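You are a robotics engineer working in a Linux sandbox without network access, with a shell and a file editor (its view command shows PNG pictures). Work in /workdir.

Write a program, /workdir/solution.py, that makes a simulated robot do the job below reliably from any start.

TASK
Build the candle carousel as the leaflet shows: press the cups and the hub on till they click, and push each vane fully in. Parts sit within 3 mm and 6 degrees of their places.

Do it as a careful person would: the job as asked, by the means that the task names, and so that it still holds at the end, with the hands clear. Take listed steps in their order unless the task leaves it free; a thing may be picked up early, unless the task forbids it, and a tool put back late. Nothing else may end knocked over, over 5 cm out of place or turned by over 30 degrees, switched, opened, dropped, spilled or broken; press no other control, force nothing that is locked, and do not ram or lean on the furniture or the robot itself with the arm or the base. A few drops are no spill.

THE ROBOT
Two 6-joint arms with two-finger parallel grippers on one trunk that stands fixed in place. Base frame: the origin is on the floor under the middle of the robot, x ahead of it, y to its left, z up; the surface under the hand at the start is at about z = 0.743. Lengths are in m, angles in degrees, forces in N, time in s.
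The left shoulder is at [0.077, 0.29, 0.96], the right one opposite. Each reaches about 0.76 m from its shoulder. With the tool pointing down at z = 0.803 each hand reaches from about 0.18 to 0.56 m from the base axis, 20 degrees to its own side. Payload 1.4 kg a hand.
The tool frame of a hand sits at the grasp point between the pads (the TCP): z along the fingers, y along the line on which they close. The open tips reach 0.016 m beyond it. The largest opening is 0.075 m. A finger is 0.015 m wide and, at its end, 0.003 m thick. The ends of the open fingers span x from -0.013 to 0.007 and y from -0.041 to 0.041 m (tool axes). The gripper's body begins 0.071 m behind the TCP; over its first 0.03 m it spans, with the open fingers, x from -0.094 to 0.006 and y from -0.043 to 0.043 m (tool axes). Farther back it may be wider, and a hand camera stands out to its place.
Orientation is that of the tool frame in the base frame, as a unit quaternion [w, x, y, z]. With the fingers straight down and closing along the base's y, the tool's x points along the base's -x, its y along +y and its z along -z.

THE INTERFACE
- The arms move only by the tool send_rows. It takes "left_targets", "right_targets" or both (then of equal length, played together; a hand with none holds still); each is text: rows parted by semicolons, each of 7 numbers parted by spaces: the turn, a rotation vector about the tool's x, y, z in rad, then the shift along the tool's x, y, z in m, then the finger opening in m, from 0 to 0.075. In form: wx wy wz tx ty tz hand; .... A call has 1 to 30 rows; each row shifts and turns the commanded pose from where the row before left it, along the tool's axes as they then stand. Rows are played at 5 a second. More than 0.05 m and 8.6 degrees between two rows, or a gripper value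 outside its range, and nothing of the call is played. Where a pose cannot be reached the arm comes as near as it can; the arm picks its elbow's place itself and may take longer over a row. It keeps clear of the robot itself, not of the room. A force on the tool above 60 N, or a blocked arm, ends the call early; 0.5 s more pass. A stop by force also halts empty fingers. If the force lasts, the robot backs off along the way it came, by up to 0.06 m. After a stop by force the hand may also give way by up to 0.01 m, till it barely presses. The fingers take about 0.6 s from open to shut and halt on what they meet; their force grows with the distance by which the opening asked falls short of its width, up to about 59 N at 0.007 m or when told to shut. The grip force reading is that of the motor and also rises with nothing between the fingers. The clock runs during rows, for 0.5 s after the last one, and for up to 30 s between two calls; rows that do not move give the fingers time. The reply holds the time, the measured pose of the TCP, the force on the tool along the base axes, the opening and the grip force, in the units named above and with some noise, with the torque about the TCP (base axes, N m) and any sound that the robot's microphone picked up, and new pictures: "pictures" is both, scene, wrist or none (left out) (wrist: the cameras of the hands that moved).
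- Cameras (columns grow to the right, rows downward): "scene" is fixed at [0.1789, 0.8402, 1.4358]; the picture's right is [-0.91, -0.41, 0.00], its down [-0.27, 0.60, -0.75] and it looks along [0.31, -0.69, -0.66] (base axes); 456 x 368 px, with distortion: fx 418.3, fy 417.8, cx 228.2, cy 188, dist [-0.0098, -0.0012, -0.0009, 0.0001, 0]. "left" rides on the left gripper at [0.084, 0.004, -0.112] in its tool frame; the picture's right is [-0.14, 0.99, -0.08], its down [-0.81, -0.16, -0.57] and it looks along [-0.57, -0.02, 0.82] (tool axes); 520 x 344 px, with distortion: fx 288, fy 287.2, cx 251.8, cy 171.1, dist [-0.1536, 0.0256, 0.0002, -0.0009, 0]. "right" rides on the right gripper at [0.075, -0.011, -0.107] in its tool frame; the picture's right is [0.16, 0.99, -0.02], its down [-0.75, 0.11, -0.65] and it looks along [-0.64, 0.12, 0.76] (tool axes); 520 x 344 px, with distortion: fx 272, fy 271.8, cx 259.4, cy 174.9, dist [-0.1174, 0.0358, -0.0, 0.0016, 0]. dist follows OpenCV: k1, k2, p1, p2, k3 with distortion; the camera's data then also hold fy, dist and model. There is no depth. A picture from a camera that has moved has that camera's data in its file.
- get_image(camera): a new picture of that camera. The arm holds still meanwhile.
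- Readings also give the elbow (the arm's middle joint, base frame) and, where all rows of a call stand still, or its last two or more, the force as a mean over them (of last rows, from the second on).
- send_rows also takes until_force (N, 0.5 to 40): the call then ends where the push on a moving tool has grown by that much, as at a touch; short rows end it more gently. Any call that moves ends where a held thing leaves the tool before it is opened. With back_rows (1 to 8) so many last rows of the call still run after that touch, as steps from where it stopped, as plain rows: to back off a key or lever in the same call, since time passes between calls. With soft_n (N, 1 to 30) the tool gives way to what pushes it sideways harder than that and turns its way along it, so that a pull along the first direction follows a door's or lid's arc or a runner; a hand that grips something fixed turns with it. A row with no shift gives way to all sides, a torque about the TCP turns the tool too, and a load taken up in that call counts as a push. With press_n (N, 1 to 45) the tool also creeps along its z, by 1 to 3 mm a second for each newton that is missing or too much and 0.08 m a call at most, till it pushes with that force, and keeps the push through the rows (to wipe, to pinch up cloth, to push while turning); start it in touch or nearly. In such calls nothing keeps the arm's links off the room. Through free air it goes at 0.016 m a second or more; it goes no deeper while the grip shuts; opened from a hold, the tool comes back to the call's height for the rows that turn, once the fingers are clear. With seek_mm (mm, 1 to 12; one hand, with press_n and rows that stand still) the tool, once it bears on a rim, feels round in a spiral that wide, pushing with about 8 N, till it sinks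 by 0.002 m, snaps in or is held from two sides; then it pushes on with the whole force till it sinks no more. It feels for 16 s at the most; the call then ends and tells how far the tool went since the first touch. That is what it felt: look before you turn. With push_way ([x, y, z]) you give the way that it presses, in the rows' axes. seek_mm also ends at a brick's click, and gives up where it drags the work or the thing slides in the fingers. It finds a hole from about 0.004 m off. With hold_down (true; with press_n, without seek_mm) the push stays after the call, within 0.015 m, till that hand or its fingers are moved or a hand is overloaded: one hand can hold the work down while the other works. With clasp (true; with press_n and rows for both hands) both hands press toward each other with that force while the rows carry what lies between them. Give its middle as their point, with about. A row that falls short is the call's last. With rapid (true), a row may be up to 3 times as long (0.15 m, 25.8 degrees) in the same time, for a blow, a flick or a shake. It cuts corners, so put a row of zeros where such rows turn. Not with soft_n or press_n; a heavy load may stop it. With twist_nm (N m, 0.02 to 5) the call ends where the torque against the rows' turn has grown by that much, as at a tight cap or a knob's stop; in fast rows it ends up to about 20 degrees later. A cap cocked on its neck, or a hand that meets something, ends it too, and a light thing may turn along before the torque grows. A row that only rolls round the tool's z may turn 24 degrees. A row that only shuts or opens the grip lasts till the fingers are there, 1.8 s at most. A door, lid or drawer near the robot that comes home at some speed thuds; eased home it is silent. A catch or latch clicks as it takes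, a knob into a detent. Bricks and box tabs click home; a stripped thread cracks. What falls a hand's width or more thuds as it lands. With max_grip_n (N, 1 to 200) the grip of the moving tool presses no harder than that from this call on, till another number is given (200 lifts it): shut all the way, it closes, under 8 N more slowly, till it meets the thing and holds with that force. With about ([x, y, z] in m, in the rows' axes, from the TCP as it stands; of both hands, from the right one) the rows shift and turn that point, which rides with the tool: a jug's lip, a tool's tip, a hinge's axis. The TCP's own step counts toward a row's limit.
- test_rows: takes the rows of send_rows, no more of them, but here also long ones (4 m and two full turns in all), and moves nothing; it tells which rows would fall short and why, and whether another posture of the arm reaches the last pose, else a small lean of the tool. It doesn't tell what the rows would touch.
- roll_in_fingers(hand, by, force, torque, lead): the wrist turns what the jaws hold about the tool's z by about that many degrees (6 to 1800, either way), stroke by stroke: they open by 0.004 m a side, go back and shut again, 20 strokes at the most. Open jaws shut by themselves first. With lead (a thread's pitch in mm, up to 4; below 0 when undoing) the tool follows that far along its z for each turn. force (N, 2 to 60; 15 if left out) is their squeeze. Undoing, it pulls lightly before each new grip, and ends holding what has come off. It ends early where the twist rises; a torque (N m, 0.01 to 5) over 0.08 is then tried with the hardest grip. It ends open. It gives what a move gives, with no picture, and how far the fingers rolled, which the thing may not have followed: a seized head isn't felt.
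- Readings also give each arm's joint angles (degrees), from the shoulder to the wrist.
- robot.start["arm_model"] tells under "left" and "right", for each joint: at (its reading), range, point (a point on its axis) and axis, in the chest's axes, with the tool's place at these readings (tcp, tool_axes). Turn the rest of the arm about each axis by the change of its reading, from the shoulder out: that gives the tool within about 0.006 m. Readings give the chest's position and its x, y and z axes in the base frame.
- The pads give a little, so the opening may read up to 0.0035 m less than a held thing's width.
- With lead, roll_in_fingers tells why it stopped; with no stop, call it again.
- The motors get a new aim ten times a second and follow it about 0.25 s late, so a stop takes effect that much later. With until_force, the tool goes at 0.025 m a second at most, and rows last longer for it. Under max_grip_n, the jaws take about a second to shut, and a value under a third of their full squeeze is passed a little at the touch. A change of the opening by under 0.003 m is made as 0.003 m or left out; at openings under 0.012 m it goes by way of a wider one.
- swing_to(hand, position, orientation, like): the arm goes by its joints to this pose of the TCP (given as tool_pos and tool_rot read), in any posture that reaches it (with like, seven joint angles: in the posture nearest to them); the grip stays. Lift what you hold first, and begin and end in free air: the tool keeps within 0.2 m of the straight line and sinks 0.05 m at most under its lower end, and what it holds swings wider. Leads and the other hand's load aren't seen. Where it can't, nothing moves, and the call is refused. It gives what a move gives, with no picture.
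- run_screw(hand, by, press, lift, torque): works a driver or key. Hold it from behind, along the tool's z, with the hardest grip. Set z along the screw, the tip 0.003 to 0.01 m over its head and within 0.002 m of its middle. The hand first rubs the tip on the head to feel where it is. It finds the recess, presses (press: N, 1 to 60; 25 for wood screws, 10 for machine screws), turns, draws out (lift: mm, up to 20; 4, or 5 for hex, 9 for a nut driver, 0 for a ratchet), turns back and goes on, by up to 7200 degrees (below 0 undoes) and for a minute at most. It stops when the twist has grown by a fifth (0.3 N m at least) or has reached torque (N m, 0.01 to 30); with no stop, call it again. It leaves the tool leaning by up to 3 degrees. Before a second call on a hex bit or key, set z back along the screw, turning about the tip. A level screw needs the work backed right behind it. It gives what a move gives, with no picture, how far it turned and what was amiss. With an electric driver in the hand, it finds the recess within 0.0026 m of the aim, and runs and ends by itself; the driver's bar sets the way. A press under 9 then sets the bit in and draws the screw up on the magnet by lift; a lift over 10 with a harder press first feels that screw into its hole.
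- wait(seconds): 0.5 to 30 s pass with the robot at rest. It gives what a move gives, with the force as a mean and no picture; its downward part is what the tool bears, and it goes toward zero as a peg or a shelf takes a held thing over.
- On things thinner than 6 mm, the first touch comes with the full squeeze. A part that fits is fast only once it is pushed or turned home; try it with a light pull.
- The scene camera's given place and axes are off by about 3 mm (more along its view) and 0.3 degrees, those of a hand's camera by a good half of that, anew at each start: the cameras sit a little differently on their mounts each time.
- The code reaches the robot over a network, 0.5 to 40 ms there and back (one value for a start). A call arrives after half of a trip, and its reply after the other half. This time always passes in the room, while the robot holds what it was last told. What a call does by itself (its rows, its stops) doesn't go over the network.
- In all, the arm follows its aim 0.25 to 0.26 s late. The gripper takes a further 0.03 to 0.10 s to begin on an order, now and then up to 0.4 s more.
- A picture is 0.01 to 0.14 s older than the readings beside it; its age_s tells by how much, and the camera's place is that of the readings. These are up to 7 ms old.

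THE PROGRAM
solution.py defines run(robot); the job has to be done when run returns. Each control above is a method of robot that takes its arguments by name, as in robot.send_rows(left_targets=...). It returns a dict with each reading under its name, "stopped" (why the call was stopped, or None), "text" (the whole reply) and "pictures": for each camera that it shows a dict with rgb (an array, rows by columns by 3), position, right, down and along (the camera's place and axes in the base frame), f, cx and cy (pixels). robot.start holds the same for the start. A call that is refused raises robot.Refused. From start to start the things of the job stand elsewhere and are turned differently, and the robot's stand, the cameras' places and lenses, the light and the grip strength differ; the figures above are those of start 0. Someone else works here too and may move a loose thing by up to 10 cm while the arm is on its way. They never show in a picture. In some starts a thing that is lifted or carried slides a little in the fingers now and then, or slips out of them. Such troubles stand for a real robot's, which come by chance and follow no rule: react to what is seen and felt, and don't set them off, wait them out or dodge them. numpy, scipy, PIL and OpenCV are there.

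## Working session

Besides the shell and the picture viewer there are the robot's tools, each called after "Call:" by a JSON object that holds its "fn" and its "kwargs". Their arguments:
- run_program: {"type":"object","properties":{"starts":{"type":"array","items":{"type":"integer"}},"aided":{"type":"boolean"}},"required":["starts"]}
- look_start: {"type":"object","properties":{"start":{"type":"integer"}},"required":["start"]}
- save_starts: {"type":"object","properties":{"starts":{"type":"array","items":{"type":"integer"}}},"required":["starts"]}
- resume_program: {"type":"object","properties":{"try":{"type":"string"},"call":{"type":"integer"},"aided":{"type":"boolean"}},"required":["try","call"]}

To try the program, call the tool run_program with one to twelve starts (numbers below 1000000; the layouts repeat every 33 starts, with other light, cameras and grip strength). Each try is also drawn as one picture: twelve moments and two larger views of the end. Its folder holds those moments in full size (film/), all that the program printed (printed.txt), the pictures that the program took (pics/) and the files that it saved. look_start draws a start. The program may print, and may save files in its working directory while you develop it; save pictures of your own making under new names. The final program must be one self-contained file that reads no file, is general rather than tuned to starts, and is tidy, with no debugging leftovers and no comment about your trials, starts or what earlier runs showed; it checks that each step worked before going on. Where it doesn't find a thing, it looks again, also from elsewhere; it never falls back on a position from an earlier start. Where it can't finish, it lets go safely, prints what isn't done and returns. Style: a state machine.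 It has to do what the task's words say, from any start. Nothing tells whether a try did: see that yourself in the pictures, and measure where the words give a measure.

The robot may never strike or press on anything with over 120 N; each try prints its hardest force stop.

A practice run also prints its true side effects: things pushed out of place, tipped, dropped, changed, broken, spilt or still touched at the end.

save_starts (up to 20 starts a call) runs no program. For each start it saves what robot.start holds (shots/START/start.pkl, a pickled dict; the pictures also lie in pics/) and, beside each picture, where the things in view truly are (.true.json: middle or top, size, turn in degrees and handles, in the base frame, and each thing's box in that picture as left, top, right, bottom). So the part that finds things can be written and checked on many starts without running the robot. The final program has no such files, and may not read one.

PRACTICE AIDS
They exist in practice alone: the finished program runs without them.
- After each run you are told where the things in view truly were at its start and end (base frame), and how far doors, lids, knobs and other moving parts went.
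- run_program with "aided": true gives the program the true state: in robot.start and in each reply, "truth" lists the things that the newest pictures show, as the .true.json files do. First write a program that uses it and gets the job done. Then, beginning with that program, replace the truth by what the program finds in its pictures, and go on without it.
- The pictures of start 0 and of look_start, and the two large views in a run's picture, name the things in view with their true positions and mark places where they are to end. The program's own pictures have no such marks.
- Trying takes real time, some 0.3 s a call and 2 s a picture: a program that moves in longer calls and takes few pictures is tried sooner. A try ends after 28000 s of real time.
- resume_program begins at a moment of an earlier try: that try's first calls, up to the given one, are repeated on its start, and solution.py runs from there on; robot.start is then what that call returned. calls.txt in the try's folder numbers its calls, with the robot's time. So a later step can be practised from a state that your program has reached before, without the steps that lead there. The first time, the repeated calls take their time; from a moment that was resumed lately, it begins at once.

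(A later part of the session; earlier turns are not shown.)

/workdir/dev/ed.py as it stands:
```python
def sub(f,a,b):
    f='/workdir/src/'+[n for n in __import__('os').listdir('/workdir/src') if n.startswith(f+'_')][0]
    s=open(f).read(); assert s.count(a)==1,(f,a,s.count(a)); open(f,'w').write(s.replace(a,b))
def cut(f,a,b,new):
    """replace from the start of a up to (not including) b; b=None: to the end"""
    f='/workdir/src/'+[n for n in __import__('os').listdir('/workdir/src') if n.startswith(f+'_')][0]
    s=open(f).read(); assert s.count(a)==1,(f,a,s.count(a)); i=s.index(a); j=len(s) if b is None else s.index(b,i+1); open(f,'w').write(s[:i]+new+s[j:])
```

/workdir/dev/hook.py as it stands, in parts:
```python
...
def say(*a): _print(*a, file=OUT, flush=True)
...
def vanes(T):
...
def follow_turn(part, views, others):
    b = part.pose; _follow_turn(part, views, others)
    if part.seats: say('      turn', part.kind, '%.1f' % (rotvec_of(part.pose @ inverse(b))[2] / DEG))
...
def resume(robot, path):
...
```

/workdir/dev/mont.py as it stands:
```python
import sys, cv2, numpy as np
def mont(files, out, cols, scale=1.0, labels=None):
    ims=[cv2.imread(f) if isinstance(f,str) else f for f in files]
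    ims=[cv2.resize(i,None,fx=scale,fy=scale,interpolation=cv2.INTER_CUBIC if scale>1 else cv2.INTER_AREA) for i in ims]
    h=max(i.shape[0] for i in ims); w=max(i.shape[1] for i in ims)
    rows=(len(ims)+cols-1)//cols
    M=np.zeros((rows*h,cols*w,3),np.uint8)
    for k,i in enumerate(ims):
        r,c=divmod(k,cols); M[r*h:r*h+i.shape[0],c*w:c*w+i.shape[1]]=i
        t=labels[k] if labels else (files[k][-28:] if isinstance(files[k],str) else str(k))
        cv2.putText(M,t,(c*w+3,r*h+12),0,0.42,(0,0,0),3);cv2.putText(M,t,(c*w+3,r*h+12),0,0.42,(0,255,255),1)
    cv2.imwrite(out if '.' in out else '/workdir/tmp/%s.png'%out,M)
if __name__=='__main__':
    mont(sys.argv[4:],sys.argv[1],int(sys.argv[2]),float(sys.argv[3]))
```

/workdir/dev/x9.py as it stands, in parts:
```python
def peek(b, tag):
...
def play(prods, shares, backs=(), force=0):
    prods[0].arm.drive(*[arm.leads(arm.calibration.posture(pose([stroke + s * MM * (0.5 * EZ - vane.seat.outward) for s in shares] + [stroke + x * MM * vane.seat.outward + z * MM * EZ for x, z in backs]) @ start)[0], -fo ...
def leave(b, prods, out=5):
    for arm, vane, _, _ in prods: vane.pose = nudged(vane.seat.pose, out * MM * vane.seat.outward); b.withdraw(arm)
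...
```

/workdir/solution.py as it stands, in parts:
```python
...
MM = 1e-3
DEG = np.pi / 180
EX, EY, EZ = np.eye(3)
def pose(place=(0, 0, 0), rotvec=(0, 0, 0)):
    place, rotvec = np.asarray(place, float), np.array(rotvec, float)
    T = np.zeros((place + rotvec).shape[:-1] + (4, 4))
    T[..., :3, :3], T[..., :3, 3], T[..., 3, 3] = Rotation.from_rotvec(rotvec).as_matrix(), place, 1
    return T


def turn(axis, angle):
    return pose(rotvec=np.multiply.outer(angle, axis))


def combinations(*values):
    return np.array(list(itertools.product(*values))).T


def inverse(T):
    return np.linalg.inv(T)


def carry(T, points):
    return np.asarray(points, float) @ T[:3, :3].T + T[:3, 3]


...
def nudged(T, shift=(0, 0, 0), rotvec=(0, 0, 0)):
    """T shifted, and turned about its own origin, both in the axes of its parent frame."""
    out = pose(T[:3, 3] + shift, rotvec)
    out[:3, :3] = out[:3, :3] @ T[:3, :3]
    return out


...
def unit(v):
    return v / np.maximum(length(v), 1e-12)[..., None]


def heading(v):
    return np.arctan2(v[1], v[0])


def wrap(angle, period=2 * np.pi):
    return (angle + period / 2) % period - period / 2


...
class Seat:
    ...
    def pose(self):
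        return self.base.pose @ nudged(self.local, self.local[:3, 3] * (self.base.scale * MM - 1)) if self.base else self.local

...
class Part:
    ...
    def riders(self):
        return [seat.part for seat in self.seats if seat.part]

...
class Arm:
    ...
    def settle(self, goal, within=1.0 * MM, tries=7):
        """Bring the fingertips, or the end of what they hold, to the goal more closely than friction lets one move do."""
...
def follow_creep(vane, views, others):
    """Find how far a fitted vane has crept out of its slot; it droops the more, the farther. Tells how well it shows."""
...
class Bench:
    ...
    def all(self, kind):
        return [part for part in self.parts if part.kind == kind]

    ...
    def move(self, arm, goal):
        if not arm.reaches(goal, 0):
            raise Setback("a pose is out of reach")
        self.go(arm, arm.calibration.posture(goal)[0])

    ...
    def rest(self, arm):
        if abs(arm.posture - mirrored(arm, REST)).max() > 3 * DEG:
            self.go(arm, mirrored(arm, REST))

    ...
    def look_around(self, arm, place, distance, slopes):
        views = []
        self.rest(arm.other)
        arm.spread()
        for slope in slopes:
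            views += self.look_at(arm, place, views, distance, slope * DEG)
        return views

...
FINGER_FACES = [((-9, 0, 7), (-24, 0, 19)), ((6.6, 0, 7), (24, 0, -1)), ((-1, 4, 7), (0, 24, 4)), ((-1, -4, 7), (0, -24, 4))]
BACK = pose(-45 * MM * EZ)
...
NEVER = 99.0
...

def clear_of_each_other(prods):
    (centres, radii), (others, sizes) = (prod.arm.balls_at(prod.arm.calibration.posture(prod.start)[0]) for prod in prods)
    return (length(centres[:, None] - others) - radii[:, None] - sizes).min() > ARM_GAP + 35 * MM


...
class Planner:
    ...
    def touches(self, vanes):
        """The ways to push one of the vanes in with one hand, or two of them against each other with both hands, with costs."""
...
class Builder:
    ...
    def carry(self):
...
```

```bash
cd /workdir/dev && cat cr.py ds.py && python3 cr.py 058_start119 058_start137 2>&1 | cut -c1-200 | head -120
```

```text
# cr.py RUN: per-slot creep timeline
from lib import *
import re
def timeline(run):
    R=Run(run); L=open(R.dir+'/dev.txt').read().split('\n'); k=R.S['scale']
    lab={}; pend=[]; job=''
    for l in L:
        m=re.match(r'\s+fit \w+ \[([\d, ]+)\]',l)
        if m: pend+=[int(x) for x in m[1].split(',')]
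        m=re.match(r'\s*(\w+) t(\d+) c(\d+) ?(.*)',l)
        if m:
            for v in pend: lab.setdefault(v,m[1]+' t'+m[2])
            pend=[]
    out=[]
    for i,m in enumerate(R.meta):
        T=m['truth']; T=T.get('things') if isinstance(T,dict) else T
        sp=[t for t in T if 'spindle' in t['name']]
        if not sp: continue
        c=np.array(sp[0]['centre'])*1000; hub=[t for t in T if 'hub' in t['name']]
        V=[t for t in T if 'vane' in t['name'] and t['centre'][2]>.9 and length(np.array(t['centre'][:2])*1000-c[:2])<65.6*k+19 and abs(wrap((t['yaw']-heading(np.array(t['centre'][:2])*1000-c[:2])/DEG),180))<6]
        if not V: continue
        P=np.array([t['centre'][:2] for t in V])*1000; Y=np.array([t['yaw'] for t in V])*DEG
        Y=Y+np.pi*(np.einsum('ij,ij->i',ring(Y)[:,:2],P-c[:2])<0)
        Y=Y-wrap(Y-Y[0],60*DEG)+wrap(Y-Y[0],60*DEG).mean()
        N=ring(Y+np.pi/2)[:,:2]; c0=np.array(hub[0]['centre'][:2])*1000 if hub else c[:2]; w=1 if hub else .3
        cc=np.linalg.lstsq(np.r_[N,w*np.eye(2)],np.r_[(N*P).sum(1),w*c0],rcond=None)[0]
        out.append((i,lab.get(i,''),sp[0]['yaw'],hub[0]['yaw'] if hub else None,Y/DEG,length(P-cc)-65.6*k))
    return out,k
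if __name__=='__main__':
  for run in sys.argv[1:]:
    out,k=timeline(run); hs=[wrap(h-s,360) for _,_,s,h,_,_ in out if h is not None]
    off=np.median(hs) if hs else (out[-1][4][0]-out[-1][2]); print(run,'k %.3f'%k,'hub yaw known' if hs else 'hub yaw unknown'); last=np.full(6,np.nan); prev=''
    for i,l,s,h,Y,r in out:
        now=last.copy(); now[np.round((Y-s-off)/60).astype(int)%6]=r
        if np.nanmax(abs(np.nan_to_num(now,nan=-9)-np.nan_to_num(last,nan=-9)))>1.6 and np.nanmax(now)<17.5:
            print('%4d %-18s yaw %4.0f '%(i,l or '('+prev+')',wrap(s+off,360)),' '.join('%5.1f'%x if x==x else '    .' for x in now)); last=now
        prev=l or prev
from lib import *
import lib
def make(leans,yaws,rolls=np.arange(-75, 46, 15)):
    def prods(vane):
        seat, run_up = vane.seat, max(vane.seat.way_left(vane), 0) + 9 * MM
        way = 0.5 * EZ - seat.outward
        start = pose(carry(seat.pose, 0.1 * vane.scale * EX) - 3 * MM * EZ - run_up * way, EZ * heading(seat.outward))
        (r,l,y), tools = combinations(rolls,leans,yaws)*DEG, []
        for point, normal in FINGER_FACES:
            face, across = pose(np.multiply(point, MM)), unit(np.cross(EZ, normal))
            face[:3, :3] = np.c_[-unit(np.array(normal)), across, unit(np.cross(across, normal))]
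            tools.append(start @ turn(EZ,y) @ turn(EY,l) @ turn(EX, -r) @ inverse(face))
        return np.concatenate(tools), np.tile((r + 0.2) ** 2, len(tools)), (run_up + 7 * MM) * way
    return prods
for run in sorted(glob.glob('/workdir/runs/05[48]_*')):
    run=run.split('/')[-1]; c=max(int(p.split('_')[-1][:-4]) for p in glob.glob(f'/workdir/runs/{run}/state_*'))
    B,P=state_bench(run,c); hub=B.all('hub')[0]
    if not hub.riders(): continue
    for v in hub.riders(): v.pose=nudged(v.seat.pose,9*MM*v.seat.outward)
    v=hub.riders()[0]; out=[]
    for L,Y,R in (((4,),(0,),None),((4,),(0,),np.arange(-90,91,15)),((4,-12),(0,),None),((4,-12,-24),(0,),None),((4,),(0,20,-20),None),((4,-12),(0,20,-20),None)):
        lib.prods_of=make(L,Y) if R is None else make(L,Y,R); s=''
        for h in range(-70,71,10):
            hub.pose=hub.pose@turn(EZ,h*DEG-heading(v.seat.outward)); t={p[0].arm.side[0] for _,p in P.touches([v])}
            s+='b' if len(t)==2 else t.pop() if t else '.'
        out.append(s)
    print(run[-3:],hub.place[:2],*out,flush=True)
058_start119 k 1.007 hub yaw known
 211 insert t1209       yaw    3      .     .     .  13.0     .     .
 213 slide_in t1214     yaw    3      .     .     .  -0.9     .     .
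 215 inspect t1220      yaw    3      .     .     .   1.0     .     .
 243 insert t1389       yaw    3      .     .     .   1.9  11.7     .
 245 slide_in t1393     yaw    2      .     .     .   3.3   1.0     .
 276 review t1593       yaw   32      .     .     .   4.1   3.2     .
 288 insert t1646       yaw   33      .     .  15.4   4.4   3.9     .
 290 slide_in t1652     yaw   34      .     .   0.9   4.4   7.0     .
 292 inspect t1657      yaw   33      .     .   1.3   4.4   9.5     .
 298 (inspect t1657)    yaw   34      .     .   2.6   5.0   0.7     .
 304 review t1744       yaw   79      .     .   2.0   5.2   3.8     .
 316 insert t1795       yaw   78      .  13.2   2.8   4.9   4.2     .
 318 slide_in t1800     yaw   78      .   0.9   3.6   5.1   7.2     .
 326 (inspect t1805)    yaw   78      .   1.8   4.9   5.1   0.6     .
 337 review t1940       yaw  137      .   4.0   5.2   6.4   4.0     .
 353 slide_in t2005     yaw  138      .   7.5   6.0   6.2   6.2     .
 357 sight t2013        yaw  137      .  13.0   6.6   6.0  11.4     .
 365 slide_in t2036     yaw  137      .  14.9   8.5   6.2  11.8     .
 375 insert t2057       yaw  138   13.6  14.1   7.6   5.8  13.2     .
 377 slide_in t2062     yaw  138    0.9  14.0   7.5   6.6  14.2     .
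 434 (search t2225)     yaw   60    3.3  14.0   1.1   2.1  14.2     .
 457 slide_in t2566     yaw   60    3.6   0.2   2.7   3.2  14.2     .
 472 review t2669       yaw  -14    6.4   5.2   4.0   4.3  14.2     .
 482 slide_in t2718     yaw  -14    5.2   7.3   5.3   5.0   1.3     .
 483 inspect t2723      yaw  -14    5.6   9.0   5.2   5.6   1.8     .
 488 (inspect t2723)    yaw  -15    5.7   1.4   5.3   4.8   1.6     .
058_start137 k 0.928 hub yaw unknown
 229 insert t1374       yaw   67      .     .   9.6     .     .     .
 231 slide_in t1378     yaw   66      .     .  -1.4     .     .     .
 233 inspect t1383      yaw   66      .     .   1.5     .     .     .
 254 insert t1495       yaw   68      .     .   2.8  12.5     .     .
 256 slide_in t1500     yaw   68      .     .   3.3   1.0     .     .
 285 insert t1650       yaw   96      .   2.3   5.5   3.2     .     .
 297 review t1716       yaw  139      .   3.5   7.2   4.3     .     .
 309 insert t1762       yaw  139   10.3   5.6   7.8   5.4     .     .
 311 slide_in t1767     yaw  139    0.8   8.5   8.1   4.3     .     .
 319 (inspect t1772)    yaw  139    2.6   4.7   1.7   5.4     .     .
 342 insert t1967       yaw -161    2.5   8.4   3.3   6.4     .  11.6
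 344 slide_in t1972     yaw -161    3.5   8.8   4.1   6.0     .   1.0
 352 (inspect t1978)    yaw -160    3.8   2.8   5.5   6.0     .   2.5
 368 review t2145       yaw -100    4.6   4.5   6.6   6.7     .   3.2
 382 insert t2196       yaw -100    5.0   7.1   6.1   6.3   9.6   4.0
 384 slide_in t2200     yaw -100    5.1   8.1   7.5   7.1   0.9   3.9
 386 inspect t2205      yaw -100    4.7   8.3   7.1   7.5   3.4   5.3
 392 (inspect t2205)    yaw -101    1.3   7.9   2.7   1.3   7.9   2.7
```

```bash
cd /workdir/dev && cat x9.py x9a.py x8.py; cat lib.py; cat ../runs/061*/dev.txt | head -40
```

```text
def peek(b, tag):
    A = b.bench.arms[0]; T = []; at = lambda t: np.array(t['centre']) * 1000
    for cam in ('scene', 'left', 'right'):
        U = A.robot.get_image(camera=cam).get('truth'); U = U.get('things') if isinstance(U, dict) else U
        T += [u for u in U if 'vane' in u['name'] and at(u)[2] > 900 and all(length(at(u) - at(t)) > 9 for t in T)]
        if len(T) == 6: break
    c = np.mean([at(t) for t in T], 0); T.sort(key=lambda t: heading(at(t) - c))
    if len(T) < 6: return say('PEEK', tag, [(at(t), t['tilt']) for t in T])
    say('PEEK %-12s t%.1f' % (tag, NOW['t']), c, *['%.0f: %.1f z%.1f |' % (heading(at(u) - c) / DEG, length((at(t) - at(u))[:2]) / 2 - 65.6 * b.bench.scale, (at(t) + at(u))[2] / 2) for t, u in zip(T[:3], T[3:])])

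def ready(b, head):
    hub = b.bench.all('hub')[0]; V = [v for v in hub.riders() if abs(wrap(heading(v.seat.outward) / DEG - head, 180)) < 25]
    prods = min((t for t in b.planner.touches(V) if len(t[1]) == 2), key=lambda t: t[0])[1]
    b.bench.rest(prods[0].arm.other)
    for arm, vane, start, stroke in prods:
        arm.opening = 0.0; b.bench.move(arm, start @ BACK); arm.settle(start, 2 * MM)
    return prods
def play(prods, shares, backs=(), force=0):
    prods[0].arm.drive(*[arm.leads(arm.calibration.posture(pose([stroke + s * MM * (0.5 * EZ - vane.seat.outward) for s in shares] + [stroke + x * MM * vane.seat.outward + z * MM * EZ for x, z in backs]) @ start)[0], -force * vane.seat.outward) for arm, vane, start, stroke in prods])
def leave(b, prods, out=5):
    for arm, vane, _, _ in prods: vane.pose = nudged(vane.seat.pose, out * MM * vane.seat.outward); b.withdraw(arm)
def strongest(b):
    B = b.bench; hub = B.all('hub')[0]; S = {}; best = []
    for arm in B.arms:
        space = B.space(arm, (), True).load(0); S[arm] = []; w, arm.width = arm.width, 0
        for v in hub.riders():
            tools, costs, stroke = prods_of(v)
            for t in tools:
                if space.gap(t, t @ BACK) > 3 * MM:
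                    q = arm.calibration.posture(pose(0.6 * stroke) @ t)[0]; d = arm.bend(q, -v.seat.outward); aims = q + np.outer(np.arange(0, 46, 5), d)
                    ok = [space.allows(a[None]) and length(tool_at(arm.side, a)[:3, 3] - t[:3, 3]) < .19 and length(rotvec_of(tool_at(arm.side, a) @ inverse(t))) < .65 for a in aims]
                    S[arm].append((Prod(arm, v, t, stroke), [[x[np.r_[0:-100:12, -100:0] if False else np.r_[np.arange(0, len(x) - 100, 12), np.arange(len(x) - 100, len(x))]] for x in arm.balls_at(a)] for a in aims[:(ok + [False]).index(False)]]))
        arm.width = w
    for (p, X), (q, Y) in itertools.product(*S.values()):
        if p.vane.seat.outward @ q.vane.seat.outward < -0.9:
            ok = [(length(c[:, None] - d) - r[:, None] - s).min() > 25 * MM for (c, r), (d, s) in zip(X, Y)]
            best.append((5 * (ok + [False]).index(False) - 5, [p, q]))
    return sorted(best, key=lambda x: -x[0])

def run(robot):
    b = resume(robot, '058_start137/state_1623.pkl'); peek(b, 'start')
    for n, (shares, backs) in enumerate([((0, 0), [(15, 0)]), ((-3, -3), [(15, 0)]), ((0,), [(15, 0)]), ((0, 0), [(6, -3), (15, -7)]), ((0, 0), [(15, -7)]), ((0, 0), [(30, 0)]),
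                                         ((-3, -3), [(5, -2), (7, -3), (9, -4), (15, -7)]), ((-6, -3, 0), [(15, 0)]), ((0, 0), [(15, 0)])]):
        say('V', n, shares, backs)
        for head in (80, 20, 140):
            p = ready(b, head); play(p, shares, backs); leave(b, p, 4); peek(b, ' left %d' % head)

def run(robot):
    b = Builder(robot); u = b.bench.undone
    b.bench.undone = lambda: {k: v for k, v in u().items() if k == 'cup'}
    b.audit = b.finish; b.run()
import glob, pickle, sys, time, json
for f in sorted(glob.glob('/workdir/src/*.py')): exec(compile(open(f).read(), f, 'exec'))
from mont import mont
np.set_printoptions(precision=2, suppress=True, linewidth=200)
class FakeArm: pass
def read_tool(r, side):
    q = r[side + '_tool_rot']; return pose(r[side + '_tool_pos'], Rotation.from_quat(q[1:] + q[:1]).as_rotvec())
def old_views(run, cals, tags=('cal',)):
    V = []; prev = {s: np.zeros(6) for s in SIDES}
    for tag, side, cp, cR, r in pickle.load(open(f'/workdir/runs/{run}/log.pkl', 'rb')):
        if side is None or side + '_tool_pos' not in r: continue
        a = FakeArm(); a.read_tool = read_tool(r, side); a.angles = posture_for(side, a.read_tool)[0]; a.play = np.clip((a.angles - prev[side]) / 0.005, -1, 1); prev[side] = a.angles
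        if tag in tags and r['pictures']:
            a.width = r[side + '_gripper_width']; a.calibration = cals[side]
            v = View(r['pictures'][side], a); v.truth = r.get('truth'); v.side = side; V.append(v)
    return V
def truth(s): return json.load(open(f'/workdir/shots/{s}/pics/000_scene.true.json'))['things']
def plane_image(v, origin, right, up, x0, x1, y0, y1, res, grid=None):
    X, Y = np.meshgrid(np.arange(x0, x1, res), np.arange(y1, y0, -res))
    uv = v.project(origin + X[..., None] * right + Y[..., None] * up).astype(np.float32)
    im = cv2.remap(v.rgb, uv, None, cv2.INTER_CUBIC)[..., ::-1].copy()
    if grid:
        for x in np.arange(np.ceil(x0 / grid), x1 / grid):
            for y in np.arange(np.ceil(y0 / grid), y1 / grid):
                cv2.circle(im, (int(round((x * grid - x0) / res)), int(round((y1 - y * grid) / res))), 2 if x == 0 or y == 0 else 1, (255, 255, 0) if (x % 2 == 0 and y % 2 == 0) else (255, 0, 0), -1)
    return im
def overlay(v, parts, others=(), crop=None, zoom=3, size=None):
    im = cv2.resize(v.rgb[..., ::-1], None, fx=zoom, fy=zoom, interpolation=cv2.INTER_CUBIC); allp = []
    for p in parts:
        px = outline_of(p, v, [*parts, *others])[1]; allp.append(px)
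        for q in (px + 0.5) * zoom - 0.5: cv2.circle(im, tuple(np.round(q * 16).astype(int)), 14, (255, 255, 0), -1, cv2.LINE_AA, 4)
    if crop and len(allp[0]):
        a = np.maximum(allp[0].min(0) - crop, 0).astype(int) * zoom; b = (allp[0].max(0) + crop).astype(int) * zoom; im = im[a[1]:b[1], a[0]:b[0]]
    if size: s = min(size[0] / im.shape[1], size[1] / im.shape[0]); im = cv2.resize(im, None, fx=s, fy=s, interpolation=cv2.INTER_AREA if s < 1 else cv2.INTER_CUBIC)
    return im[::-1, ::-1].copy()
def load_cals(s):
    cal = pickle.load(open('/workdir/tmp/cal2.pkl', 'rb')); cals = {k: Calibration(k) for k in SIDES}
    for k in SIDES: cals[k].adopt(cal[s][k])
    return cals
def load(run):
    D = pickle.load(open(f'/workdir/runs/{run}/dev.pkl', 'rb')); cals = {k: Calibration(k) for k in SIDES}
    for k in SIDES: cals[k].adopt(D['cals'][k])
    class Lazy(dict):
        def __len__(s): return len(D['views'])
        def __missing__(s, i):
            v = View.__new__(View); v.__dict__.update(D['views'][i]); v.calibration = cals[v.side]
            v.colour = np.sqrt(cv2.GaussianBlur(v.rgb.astype(np.float32) ** 2, (0, 0), 0.7)); v.locate(); v.free = v._beside_hand(); s[i] = v; return v
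    D['calibrations'] = cals
    return Lazy(), D
class FakeRobot:
    class Refused(Exception): pass
    def __init__(self, s):
        self.start = pickle.load(open(f'/workdir/shots/{s}/start.pkl', 'rb')); self.T = {k: read_tool(self.start, k) for k in SIDES}; self.w = {k: .075 for k in SIDES}; self.rows = 0
    def reply(self):
        r = dict(self.start)
        for k, T in self.T.items():
            x, y, z, w = Rotation.from_matrix(T[:3, :3]).as_quat(); r[k + '_tool_pos'] = list(T[:3, 3]); r[k + '_tool_rot'] = [w, x, y, z]; r[k + '_gripper_width'] = self.w[k]
        return r
    def swing_to(self, **k): return self.reply()
    def send_rows(self, **a):
        for k in SIDES:
            for row in a.get(k + '_targets', '').split(';'):
                if row: v = np.array(row.split(), float); self.T[k] = self.T[k] @ pose(v[3:6], v[:3]); self.w[k] = v[6]; self.rows += 1
        return self.reply()
def fake_bench(s):
    S = pickle.load(open(f'/workdir/tmp/scene{s}.pkl', 'rb')); B = Bench(FakeRobot(s))
    for A in B.arms: A.calibration.adopt(S['cals'][A.side])
    B.parts = [Part(*p) for p in S['parts']]; B.foot = B.parts[0]; B.unseen_height = 0; B.table = B.parts[0].place[2]; B.scale = B.parts[0].scale
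    for A in B.arms: B.rest(A)
    return B
def scene(run):
    s = int(run.split('start')[1]); V, D = load(run); S = pickle.load(open(f'/workdir/tmp/scene{s}.pkl', 'rb'))
    for k in SIDES: D['calibrations'][k].adopt(S['cals'][k])
    return [V[i] for i in range(min(len(V), 28))], [Part(*p) for p in S['parts']], S
class Run:
    """Views of a run made with dev/hook.py: R[i] is a View with .parts as believed before it was taken."""
    def __init__(s, run):
        s.dir = f'/workdir/runs/{run}'; s.meta = []; f = open(s.dir + '/views.pkl', 'rb')
        while True:
            try: s.meta.append(pickle.load(f))
            except EOFError: break
        s.files = sorted((f for f in glob.glob(s.dir + '/pics/*.png') if 'scene' not in f), key=lambda p: int(p.split('/')[-1].split('_')[0]))
        st = sorted(glob.glob(s.dir + '/state_*.pkl'), key=lambda p: int(p.split('_')[-1][:-4])); s.S = pickle.load(open(st[0], 'rb')) if st else None
        s.cals = {k: Calibration(k) for k in SIDES}
        if st:
            for k in SIDES: s.cals[k].adopt(s.S['cals'][k])
        s.cache = {}
    def __len__(s): return len(s.meta)
    def __getitem__(s, i):
        if isinstance(i, slice): return [s[k] for k in range(*i.indices(len(s)))]
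        if i not in s.cache:
            v = View.__new__(View); v.__dict__.update(s.meta[i]); v.calibration = s.cals[v.side]
            v.rgb = cv2.imdecode(v.png, 1) if hasattr(v, 'png') else cv2.imread(s.files[i + len(s.files) - len(s.meta)])[..., ::-1].copy()
            v.colour = np.sqrt(cv2.GaussianBlur(v.rgb.astype(np.float32) ** 2, (0, 0), 0.7))
            if i < 28: v.locate()
            v.free = v._beside_hand(); s.cache[i] = v
        return s.cache[i]
    def parts(s, i): return parts_of(s.meta[i]['parts'])
def parts_of(snap):
    P = [Part(*p[:3]) for p in snap]
    for p, q in zip(P, snap):
        if q[3]: p.seat = P[q[3][0]].seats[q[3][1]]; p.seat.part = p
    return P
class OtherHand:
    def __init__(s, views): s.views = views
    def hides(s, points, eye):
        v = min(s.views, key=lambda v: length(v.eye - eye)); return hand_hides(*v.other, points, eye)
def crop(v, P, half, parts=(), others=(), size=380, camera=None):
    if camera is not None: v = copy.copy(v); v.camera = camera
    c = v.project(P); h = half * MM / length(v.eye - P) * v.focal[0]; z = size / 2 / h
    im = cv2.warpAffine(v.rgb[..., ::-1], np.array([[z, 0, size / 2 - z * c[0]], [0, z, size / 2 - z * c[1]]]), (size, size), flags=cv2.INTER_CUBIC)
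    for p in parts:
        for q in (outline_of(p, v, [*parts, *others], 2)[1] - c) * z + size / 2: cv2.circle(im, tuple(np.round(q * 16).astype(int)), 14, (255, 255, 0), -1, cv2.LINE_AA, 4)
    return im[::-1, ::-1].copy()
def fit_views(*a, **k):
    """fit, also giving the views with their adjusted cameras"""
    made = []; old = copy.copy
    def spy(x): y = old(x); made.append(y); return y
    copy.copy = spy
    try: return fit(*a, **k), made
    finally: copy.copy = old
def state_bench(run, call):
    S = pickle.load(open(f'/workdir/runs/{run}/state_{call}.pkl', 'rb')); B = Bench(FakeRobot(int(run.split('start')[1]) % 33))
    m = {}; f = open(f'/workdir/runs/{run}/views.pkl', 'rb')
    while len(m) < 2: d = pickle.load(f); m[d['side']] = d
    for A in B.arms: A.calibration.adopt(S['cals'][A.side]); A.lens = carry(inverse(m[A.side]['read_tool']), m[A.side]['read_camera'][:3, 3])
    B.parts = parts_of(S['parts']); B.foot = B.all('foot')[0]; B.unseen_height = 0.0
    for k in ('clutter', 'table', 'scale', 'borders', 'rails'): setattr(B, k, S[k])
    P = Planner(B); P.site = S['site']; return B, P
PEEK start        t0.0 [460.2  83.7 950.7] 20: 6.2 z950.5 | 81: 6.1 z951.0 | 141: 5.8 z950.5 |
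V 0 (0, 0) [(15, 0)]
PEEK  left 80     t2254.2 [459.5  83.5 950.7] 19: 6.8 z950.5 | 80: 1.7 z951.0 | 139: 7.9 z950.5 |
PEEK  left 20     t2275.8 [459.3  83.5 950.7] 19: 1.4 z951.0 | 79: 1.8 z951.0 | 138: 8.5 z950.0 |
PEEK  left 140    t2298.5 [459.2  83.7 951. ] 18: 2.2 z951.0 | 78: 2.5 z951.0 | 138: 2.9 z951.0 |
V 1 (-3, -3) [(15, 0)]
PEEK  left 80     t2318.2 [458.8  83.7 951. ] 17: 2.9 z951.0 | 77: 1.2 z951.0 | 137: 6.0 z951.0 |
PEEK  left 20     t2340.1 [458.8  84.  950.7] 15: 1.2 z951.0 | 75: 2.2 z951.0 | 135: 7.4 z950.0 |
PEEK  left 140    t2364.1 [459.  84. 951.] 14: 1.9 z951.0 | 74: 2.7 z951.0 | 134: 2.8 z951.0 |
V 2 (0,) [(15, 0)]
PEEK  left 80     t2383.7 [458.8  84.2 951. ] 13: 2.7 z951.0 | 72: 1.1 z951.0 | 132: 5.7 z951.0 |
PEEK  left 20     t2405.5 [459.   84.3 950.7] 12: 3.1 z951.0 | 72: 2.0 z951.0 | 132: 7.1 z950.0 |
PEEK  left 140    t2427.8 [459.3  84.  951. ] 11: 3.2 z951.0 | 71: 2.7 z951.0 | 131: 2.9 z951.0 |
V 3 (0, 0) [(6, -3), (15, -7)]
PEEK  left 80     t2447.6 [459.3  84.2 951. ] 10: 3.5 z951.0 | 69: 1.1 z951.0 | 129: 6.3 z951.0 |
PEEK  left 20     t2468.9 [459.5  83.8 950.7] 8: 3.2 z951.0 | 69: 1.5 z951.0 | 129: 7.1 z950.0 |
PEEK  left 140    t2491.6 [459.5  83.8 951. ] 5: 3.9 z951.0 | 66: 2.2 z951.0 | 126: 2.9 z951.0 |
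V 4 (0, 0) [(15, -7)]
PEEK  left 80     t2511.3 [459.5  83.8 951. ] 5: 3.8 z951.0 | 65: 2.6 z951.0 | 125: 6.0 z951.0 |
PEEK  left 20     t2533.3 [459.5  83.7 950.7] 4: 4.2 z951.0 | 64: 2.8 z951.0 | 124: 7.6 z950.0 |
PEEK  left 140    t2556.9 [459.8  83.  951. ] 2: 4.1 z951.0 | 63: 3.3 z951.0 | 122: 4.6 z951.0 |
V 5 (0, 0) [(30, 0)]
PEEK  left 80     t2576.5 [459.8  83.  951. ] 2: 4.1 z951.0 | 63: 3.3 z951.0 | 122: 4.6 z951.0 |
PEEK  left 20     t2596.2 [459.8  83.5 950.8] 1: 4.1 z951.0 | 62: 3.6 z951.0 | 121: 6.6 z950.5 |
PEEK  left 140    t2620.6 [459.8  83.2 950.7] 61: 3.9 z951.0 | 120: 5.4 z950.5 | 179: 5.1 z950.5 |
V 6 (-3, -3) [(5, -2), (7, -3), (9, -4), (15, -7)]
PEEK  left 80     t2641.4 [459.8  83.2 950.7] 61: 3.9 z951.0 | 120: 5.4 z950.5 | 179: 5.1 z950.5 |
PEEK  left 20     t2663.8 [459.8  83.2 950.7] 61: 3.9 z951.0 | 120: 5.4 z950.5 | 179: 5.1 z950.5 |
PEEK  left 140    t2687.8 [459.7  83.5 950.7] 61: 3.9 z951.0 | 120: 6.5 z950.5 | 180: 5.1 z950.5 |
V 7 (-6, -3, 0) [(15, 0)]
PEEK  left 80     t2707.8 [459.7  83.5 950.7] 61: 3.9 z951.0 | 120: 6.5 z950.5 | 180: 5.1 z950.5 |
PEEK  left 20     t2730.4 [459.7  83.5 950.7] 61: 3.9 z951.0 | 120: 6.5 z950.5 | 180: 5.1 z950.5 |
PEEK  left 140    t2753.1 [459.5  83.7 950.7] 60: 4.4 z951.0 | 119: 7.8 z950.5 | 179: 5.6 z950.5 |
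V 8 (0, 0) [(15, 0)]
PEEK  left 80     t2772.9 [459.5  83.7 950.7] 60: 4.4 z951.0 | 119: 7.8 z950.5 | 179: 5.6 z950.5 |
PEEK  left 20     t2796.3 [459.5  83.7 950.5] 60: 4.4 z951.0 | 119: 7.8 z950.0 | 179: 5.6 z950.5 |
PEEK  left 140    t2818.8 [459.5  83.7 950.7] 59: 4.0 z951.0 | 118: 8.2 z950.5 | 178: 5.6 z950.5 |
```

```bash
cd /workdir/dev && cat > _e.py <<'EOF'
from ed import *
cut('h','''    start = pose(carry(seat.pose, 0.1 * vane.scale * EX) - 3''','''def clear_of_each_other''','''    start = pose(carry(seat.pose, 0.1 * vane.scale * EX) - 3 * MM * EZ - run_up * way, EZ * heading(seat.outward))
    (rolls, leans, yaws), tools = combinations(range(-90, 91, 15), (4, -12), (0, 20, -20)) * DEG, []
    for point, normal in FINGER_FACES:
        face, across = pose(np.multiply(point, MM)), unit(np.cross(EZ, normal))
        face[:3, :3] = np.c_[-unit(np.array(normal)), across, unit(np.cross(across, normal))]
        tools.append(start @ turn(EZ, yaws) @ turn(EY, leans) @ turn(EX, -rolls) @ inverse(face))
    costs = (rolls + 0.2) ** 2 + 1.5 * (yaws != 0) + 2.5 * (leans < 0)
    return np.concatenate(tools), np.tile(costs, len(tools)), (run_up + 7 * MM) * way


''')
EOF
python3 _e.py && cat > x9a.py <<'EOF'

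def run(robot):
    global prods_of
    b = resume(robot, '058_start137/state_1623.pkl'); peek(b, 'start'); plain = prods_of; hub = b.bench.all('hub')[0]
    R, L, Y = np.tile(combinations(range(-90, 91, 15), (4, -12), (0, 20, -20)), 4)
    def refind():
        B = b.bench; views = [view for arm in B.arms for view in B.look_around(arm, hub.place - 0.03 * EZ, 0.3, (70,))]
        follow_turn(hub, views, B.parts)
        for v in hub.riders(): follow_creep(v, views, B.parts)
    for name, mask in (('yaw+', (Y == 20) & (L > 0)), ('yaw-', (Y == -20) & (L > 0)), ('lean', (Y == 0) & (L < 0)), ('both', (Y != 0) & (L < 0)), ('roll', (Y == 0) & (L > 0) & ((R > 50) | (R < -80)))):
        def some(v):
            t, c, s = plain(v); return t, c + NEVER * ~mask, s
        prods_of = some; say('V', name); refind()
        for head, double in ((75, False), (15, False), (135, False), (135, True)):
            V = [v for v in hub.riders() if abs(wrap(heading(v.seat.outward) / DEG - head, 180)) < 30]
            T = [t for t in b.planner.touches(V) if len(t[1]) == 1 + double]
            if not T: say('none', head, double); continue
            p = min(T, key=lambda t: t[0])[1]; b.bench.rest(p[0].arm.other)
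            for arm, vane, start, stroke in p:
                n = abs(plain(vane)[0] - start).sum((1, 2)).argmin(); say('   ', arm.side, 'head %.0f' % (heading(vane.seat.outward) / DEG), 'face', n // 78, R[n], L[n], Y[n])
                arm.opening = 0.0; b.bench.move(arm, start @ BACK); arm.settle(start, 2 * MM)
            play(p, (0, 0), [(15, 0)]); leave(b, p, 4)
            for v in hub.riders(): v.pose = nudged(v.seat.pose, 9 * MM * v.seat.outward)
            vanes(robot.get_image(camera='scene').get('truth'))
EOF
cd .. && cat src/*.py dev/hook.py dev/x9.py dev/x9a.py > solution.py && python3 -c "import ast;ast.parse(open('solution.py').read())"
```

```text
(no output)
```

Call:
{"fn": "resume_program", "kwargs": {"try": "058_start137", "call": 1623, "aided": true}}

```text
start 137: the program ran to its end; ended at 2613 s after 178 calls; force stops 0; side effects: none; picture: runs/062_start137/film.png
truly, at the start (base frame, m): carousel foot middle [0.666, 0.023, 0.774], turned 25.0 degrees; carousel spindle middle [0.661, -0.25, 0.835], turned -92.0 degrees; little fir middle [0.421, -0.122, 0.768], turned 179.0 degrees; little fir middle [0.595, 0.214, 0.768], turned -48.0 degrees; little fir middle [0.458, -0.05, 0.768], turned -172.0 degrees; red candle middle [0.36, 0.4, 0.771], turned 131.0 degrees; red candle middle [0.465, 0.596, 0.771], turned -156.0 degrees; red candle middle [0.364, 0.486, 0.771], turned 127.0 degrees; red candle middle [0.5, -0.296, 0.771], turned 120.0 degrees; fan vane middle [0.588, 0.471, 0.756], turned -103.0 degrees; fan vane middle [0.648, 0.457, 0.756], turned -103.0 degrees; fan vane middle [0.707, 0.443, 0.756], turned -103.0 degrees; fan vane middle [0.558, 0.343, 0.756], turned -103.0 degrees; fan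 vane middle [0.617, 0.329, 0.756], turned -103.0 degrees; fan vane middle [0.677, 0.315, 0.756], turned -103.0 degrees; candle cup middle [0.39, 0.146, 0.753], turned -165.0 degrees
truly, at the end (base frame, m): carousel foot middle [0.459, 0.084, 0.774], turned 39.0 degrees; carousel spindle middle [0.459, 0.084, 0.858], turned 89.0 degrees; little fir middle [0.499, 0.083, 0.799], turned -33.0 degrees; little fir middle [0.439, 0.049, 0.799], turned 84.0 degrees; little fir middle [0.44, 0.119, 0.799], turned 68.0 degrees; red candle middle [0.468, 0.168, 0.801], turned 95.0 degrees; red candle middle [0.543, 0.075, 0.801], turned 152.0 degrees; red candle middle [0.376, 0.093, 0.802], turned 60.0 degrees; red candle middle [0.45, 0.0, 0.802], turned 158.0 degrees; fan vane middle [0.437, 0.023, 0.951], turned -110.0 degrees; fan vane middle [0.396, 0.072, 0.951], turned -170.0 degrees; fan vane middle [0.417, 0.134, 0.951], turned 130.0 degrees; fan vane middle [0.528, 0.096, 0.95], turned 10.0 degrees; fan vane middle [0.481, 0.144, 0.951], turned 70.0 degrees; fan vane middle [0.5, 0.035, 0.951], turned -50.0 degrees; candle cup middle [0.45, 0.0, 0.77], turned 169.0 degrees
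```

```bash
cd /workdir && cat runs/062_start137/dev.txt
```

```text
PEEK start        t0.0 [460.2  83.7 950.7] 20: 6.2 z950.5 | 81: 6.1 z951.0 | 141: 5.8 z950.5 |
V yaw+
      turn hub 0.5
    left head -99 face 1 -45 4 20
      true vanes t2272  -160:6.0 -100:1.6 -41:9.0 20:8.3 80:6.7 140:6.1
    right head -159 face 0 -15 4 20
      true vanes t2288  -161:1.5 -101:2.0 -41:9.3 19:7.0 80:6.4 139:7.9
    left head 141 face 0 -15 4 20
      true vanes t2301  -162:2.0 -102:2.5 -42:9.3 18:7.5 78:6.6 138:2.1
    left head 141 face 0 -15 4 20
    right head -39 face 1 -45 4 20
      true vanes t2316  -163:2.9 -104:3.3 -43:2.2 17:7.9 76:6.7 137:2.6
V yaw-
      turn hub -3.4
    left head 77 face 1 15 4 -20
      true vanes t2351  -164:3.9 -104:3.0 -44:6.8 16:8.5 76:1.9 136:6.5
    left head -163 face 0 0 4 -20
      true vanes t2361  -164:1.7 -104:3.5 -44:8.1 16:7.9 76:2.4 137:8.1
    left head 137 face 0 0 4 -20
      true vanes t2370  -165:2.6 -104:3.9 -45:8.1 15:8.3 76:2.4 135:3.1
    left head 137 face 0 0 4 -20
    right head -43 face 1 -30 4 -20
      true vanes t2383  -166:3.2 -105:4.3 -45:2.6 14:8.2 75:3.5 135:2.9
V lean
      turn hub -2.2
    left head -105 face 1 -15 -12 0
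      true vanes t2420  -165:4.6 -105:1.9 -45:5.1 15:8.0 75:3.7 135:6.1
    right head -165 face 0 -15 -12 0
      true vanes t2436  -166:1.7 -105:1.9 -46:6.9 15:8.7 74:4.0 134:7.1
    left head 135 face 0 -15 -12 0
      true vanes t2449  -166:1.6 -105:1.9 -46:8.4 14:8.8 75:4.9 134:2.8
    left head 135 face 0 -15 -12 0
    right head -45 face 1 -30 -12 0
      true vanes t2464  -166:2.7 -106:2.6 -46:2.8 13:9.1 74:4.8 134:2.7
V both
      turn hub -1.0
    right head -106 face 0 -15 -12 -20
      true vanes t2491  -166:4.0 -106:1.2 -46:5.4 14:9.3 74:3.9 134:5.1
    right head -166 face 0 -15 -12 20
      true vanes t2498  -166:1.8 -107:1.6 -47:6.3 13:9.1 74:3.9 133:6.3
    left head 134 face 0 -15 -12 20
      true vanes t2511  -167:1.9 -107:2.9 -47:7.7 13:8.8 73:4.8 133:2.1
    left head 134 face 0 -15 -12 20
    right head -46 face 1 -30 -12 20
      true vanes t2525  -167:2.8 -107:2.9 -48:2.6 13:8.6 73:5.3 132:3.0
V roll
      turn hub -0.8
    left head 73 face 3 60 4 0
      true vanes t2560  -167:3.9 -108:3.2 -47:6.2 12:8.5 73:1.9 133:5.8
    right head -167 face 0 60 4 0
      true vanes t2574  -167:1.5 -108:3.2 -48:7.8 12:8.9 72:2.2 132:7.8
    right head 133 face 1 60 4 0
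      true vanes t2586  -168:2.0 -108:3.2 -48:8.9 12:9.3 72:2.2 132:2.4
    left head 133 face 0 60 4 0
    right head -47 face 2 -90 4 0
      true vanes t2613  -170:3.3 -110:3.6 -50:2.6 10:9.1 70:3.4 130:4.8
```

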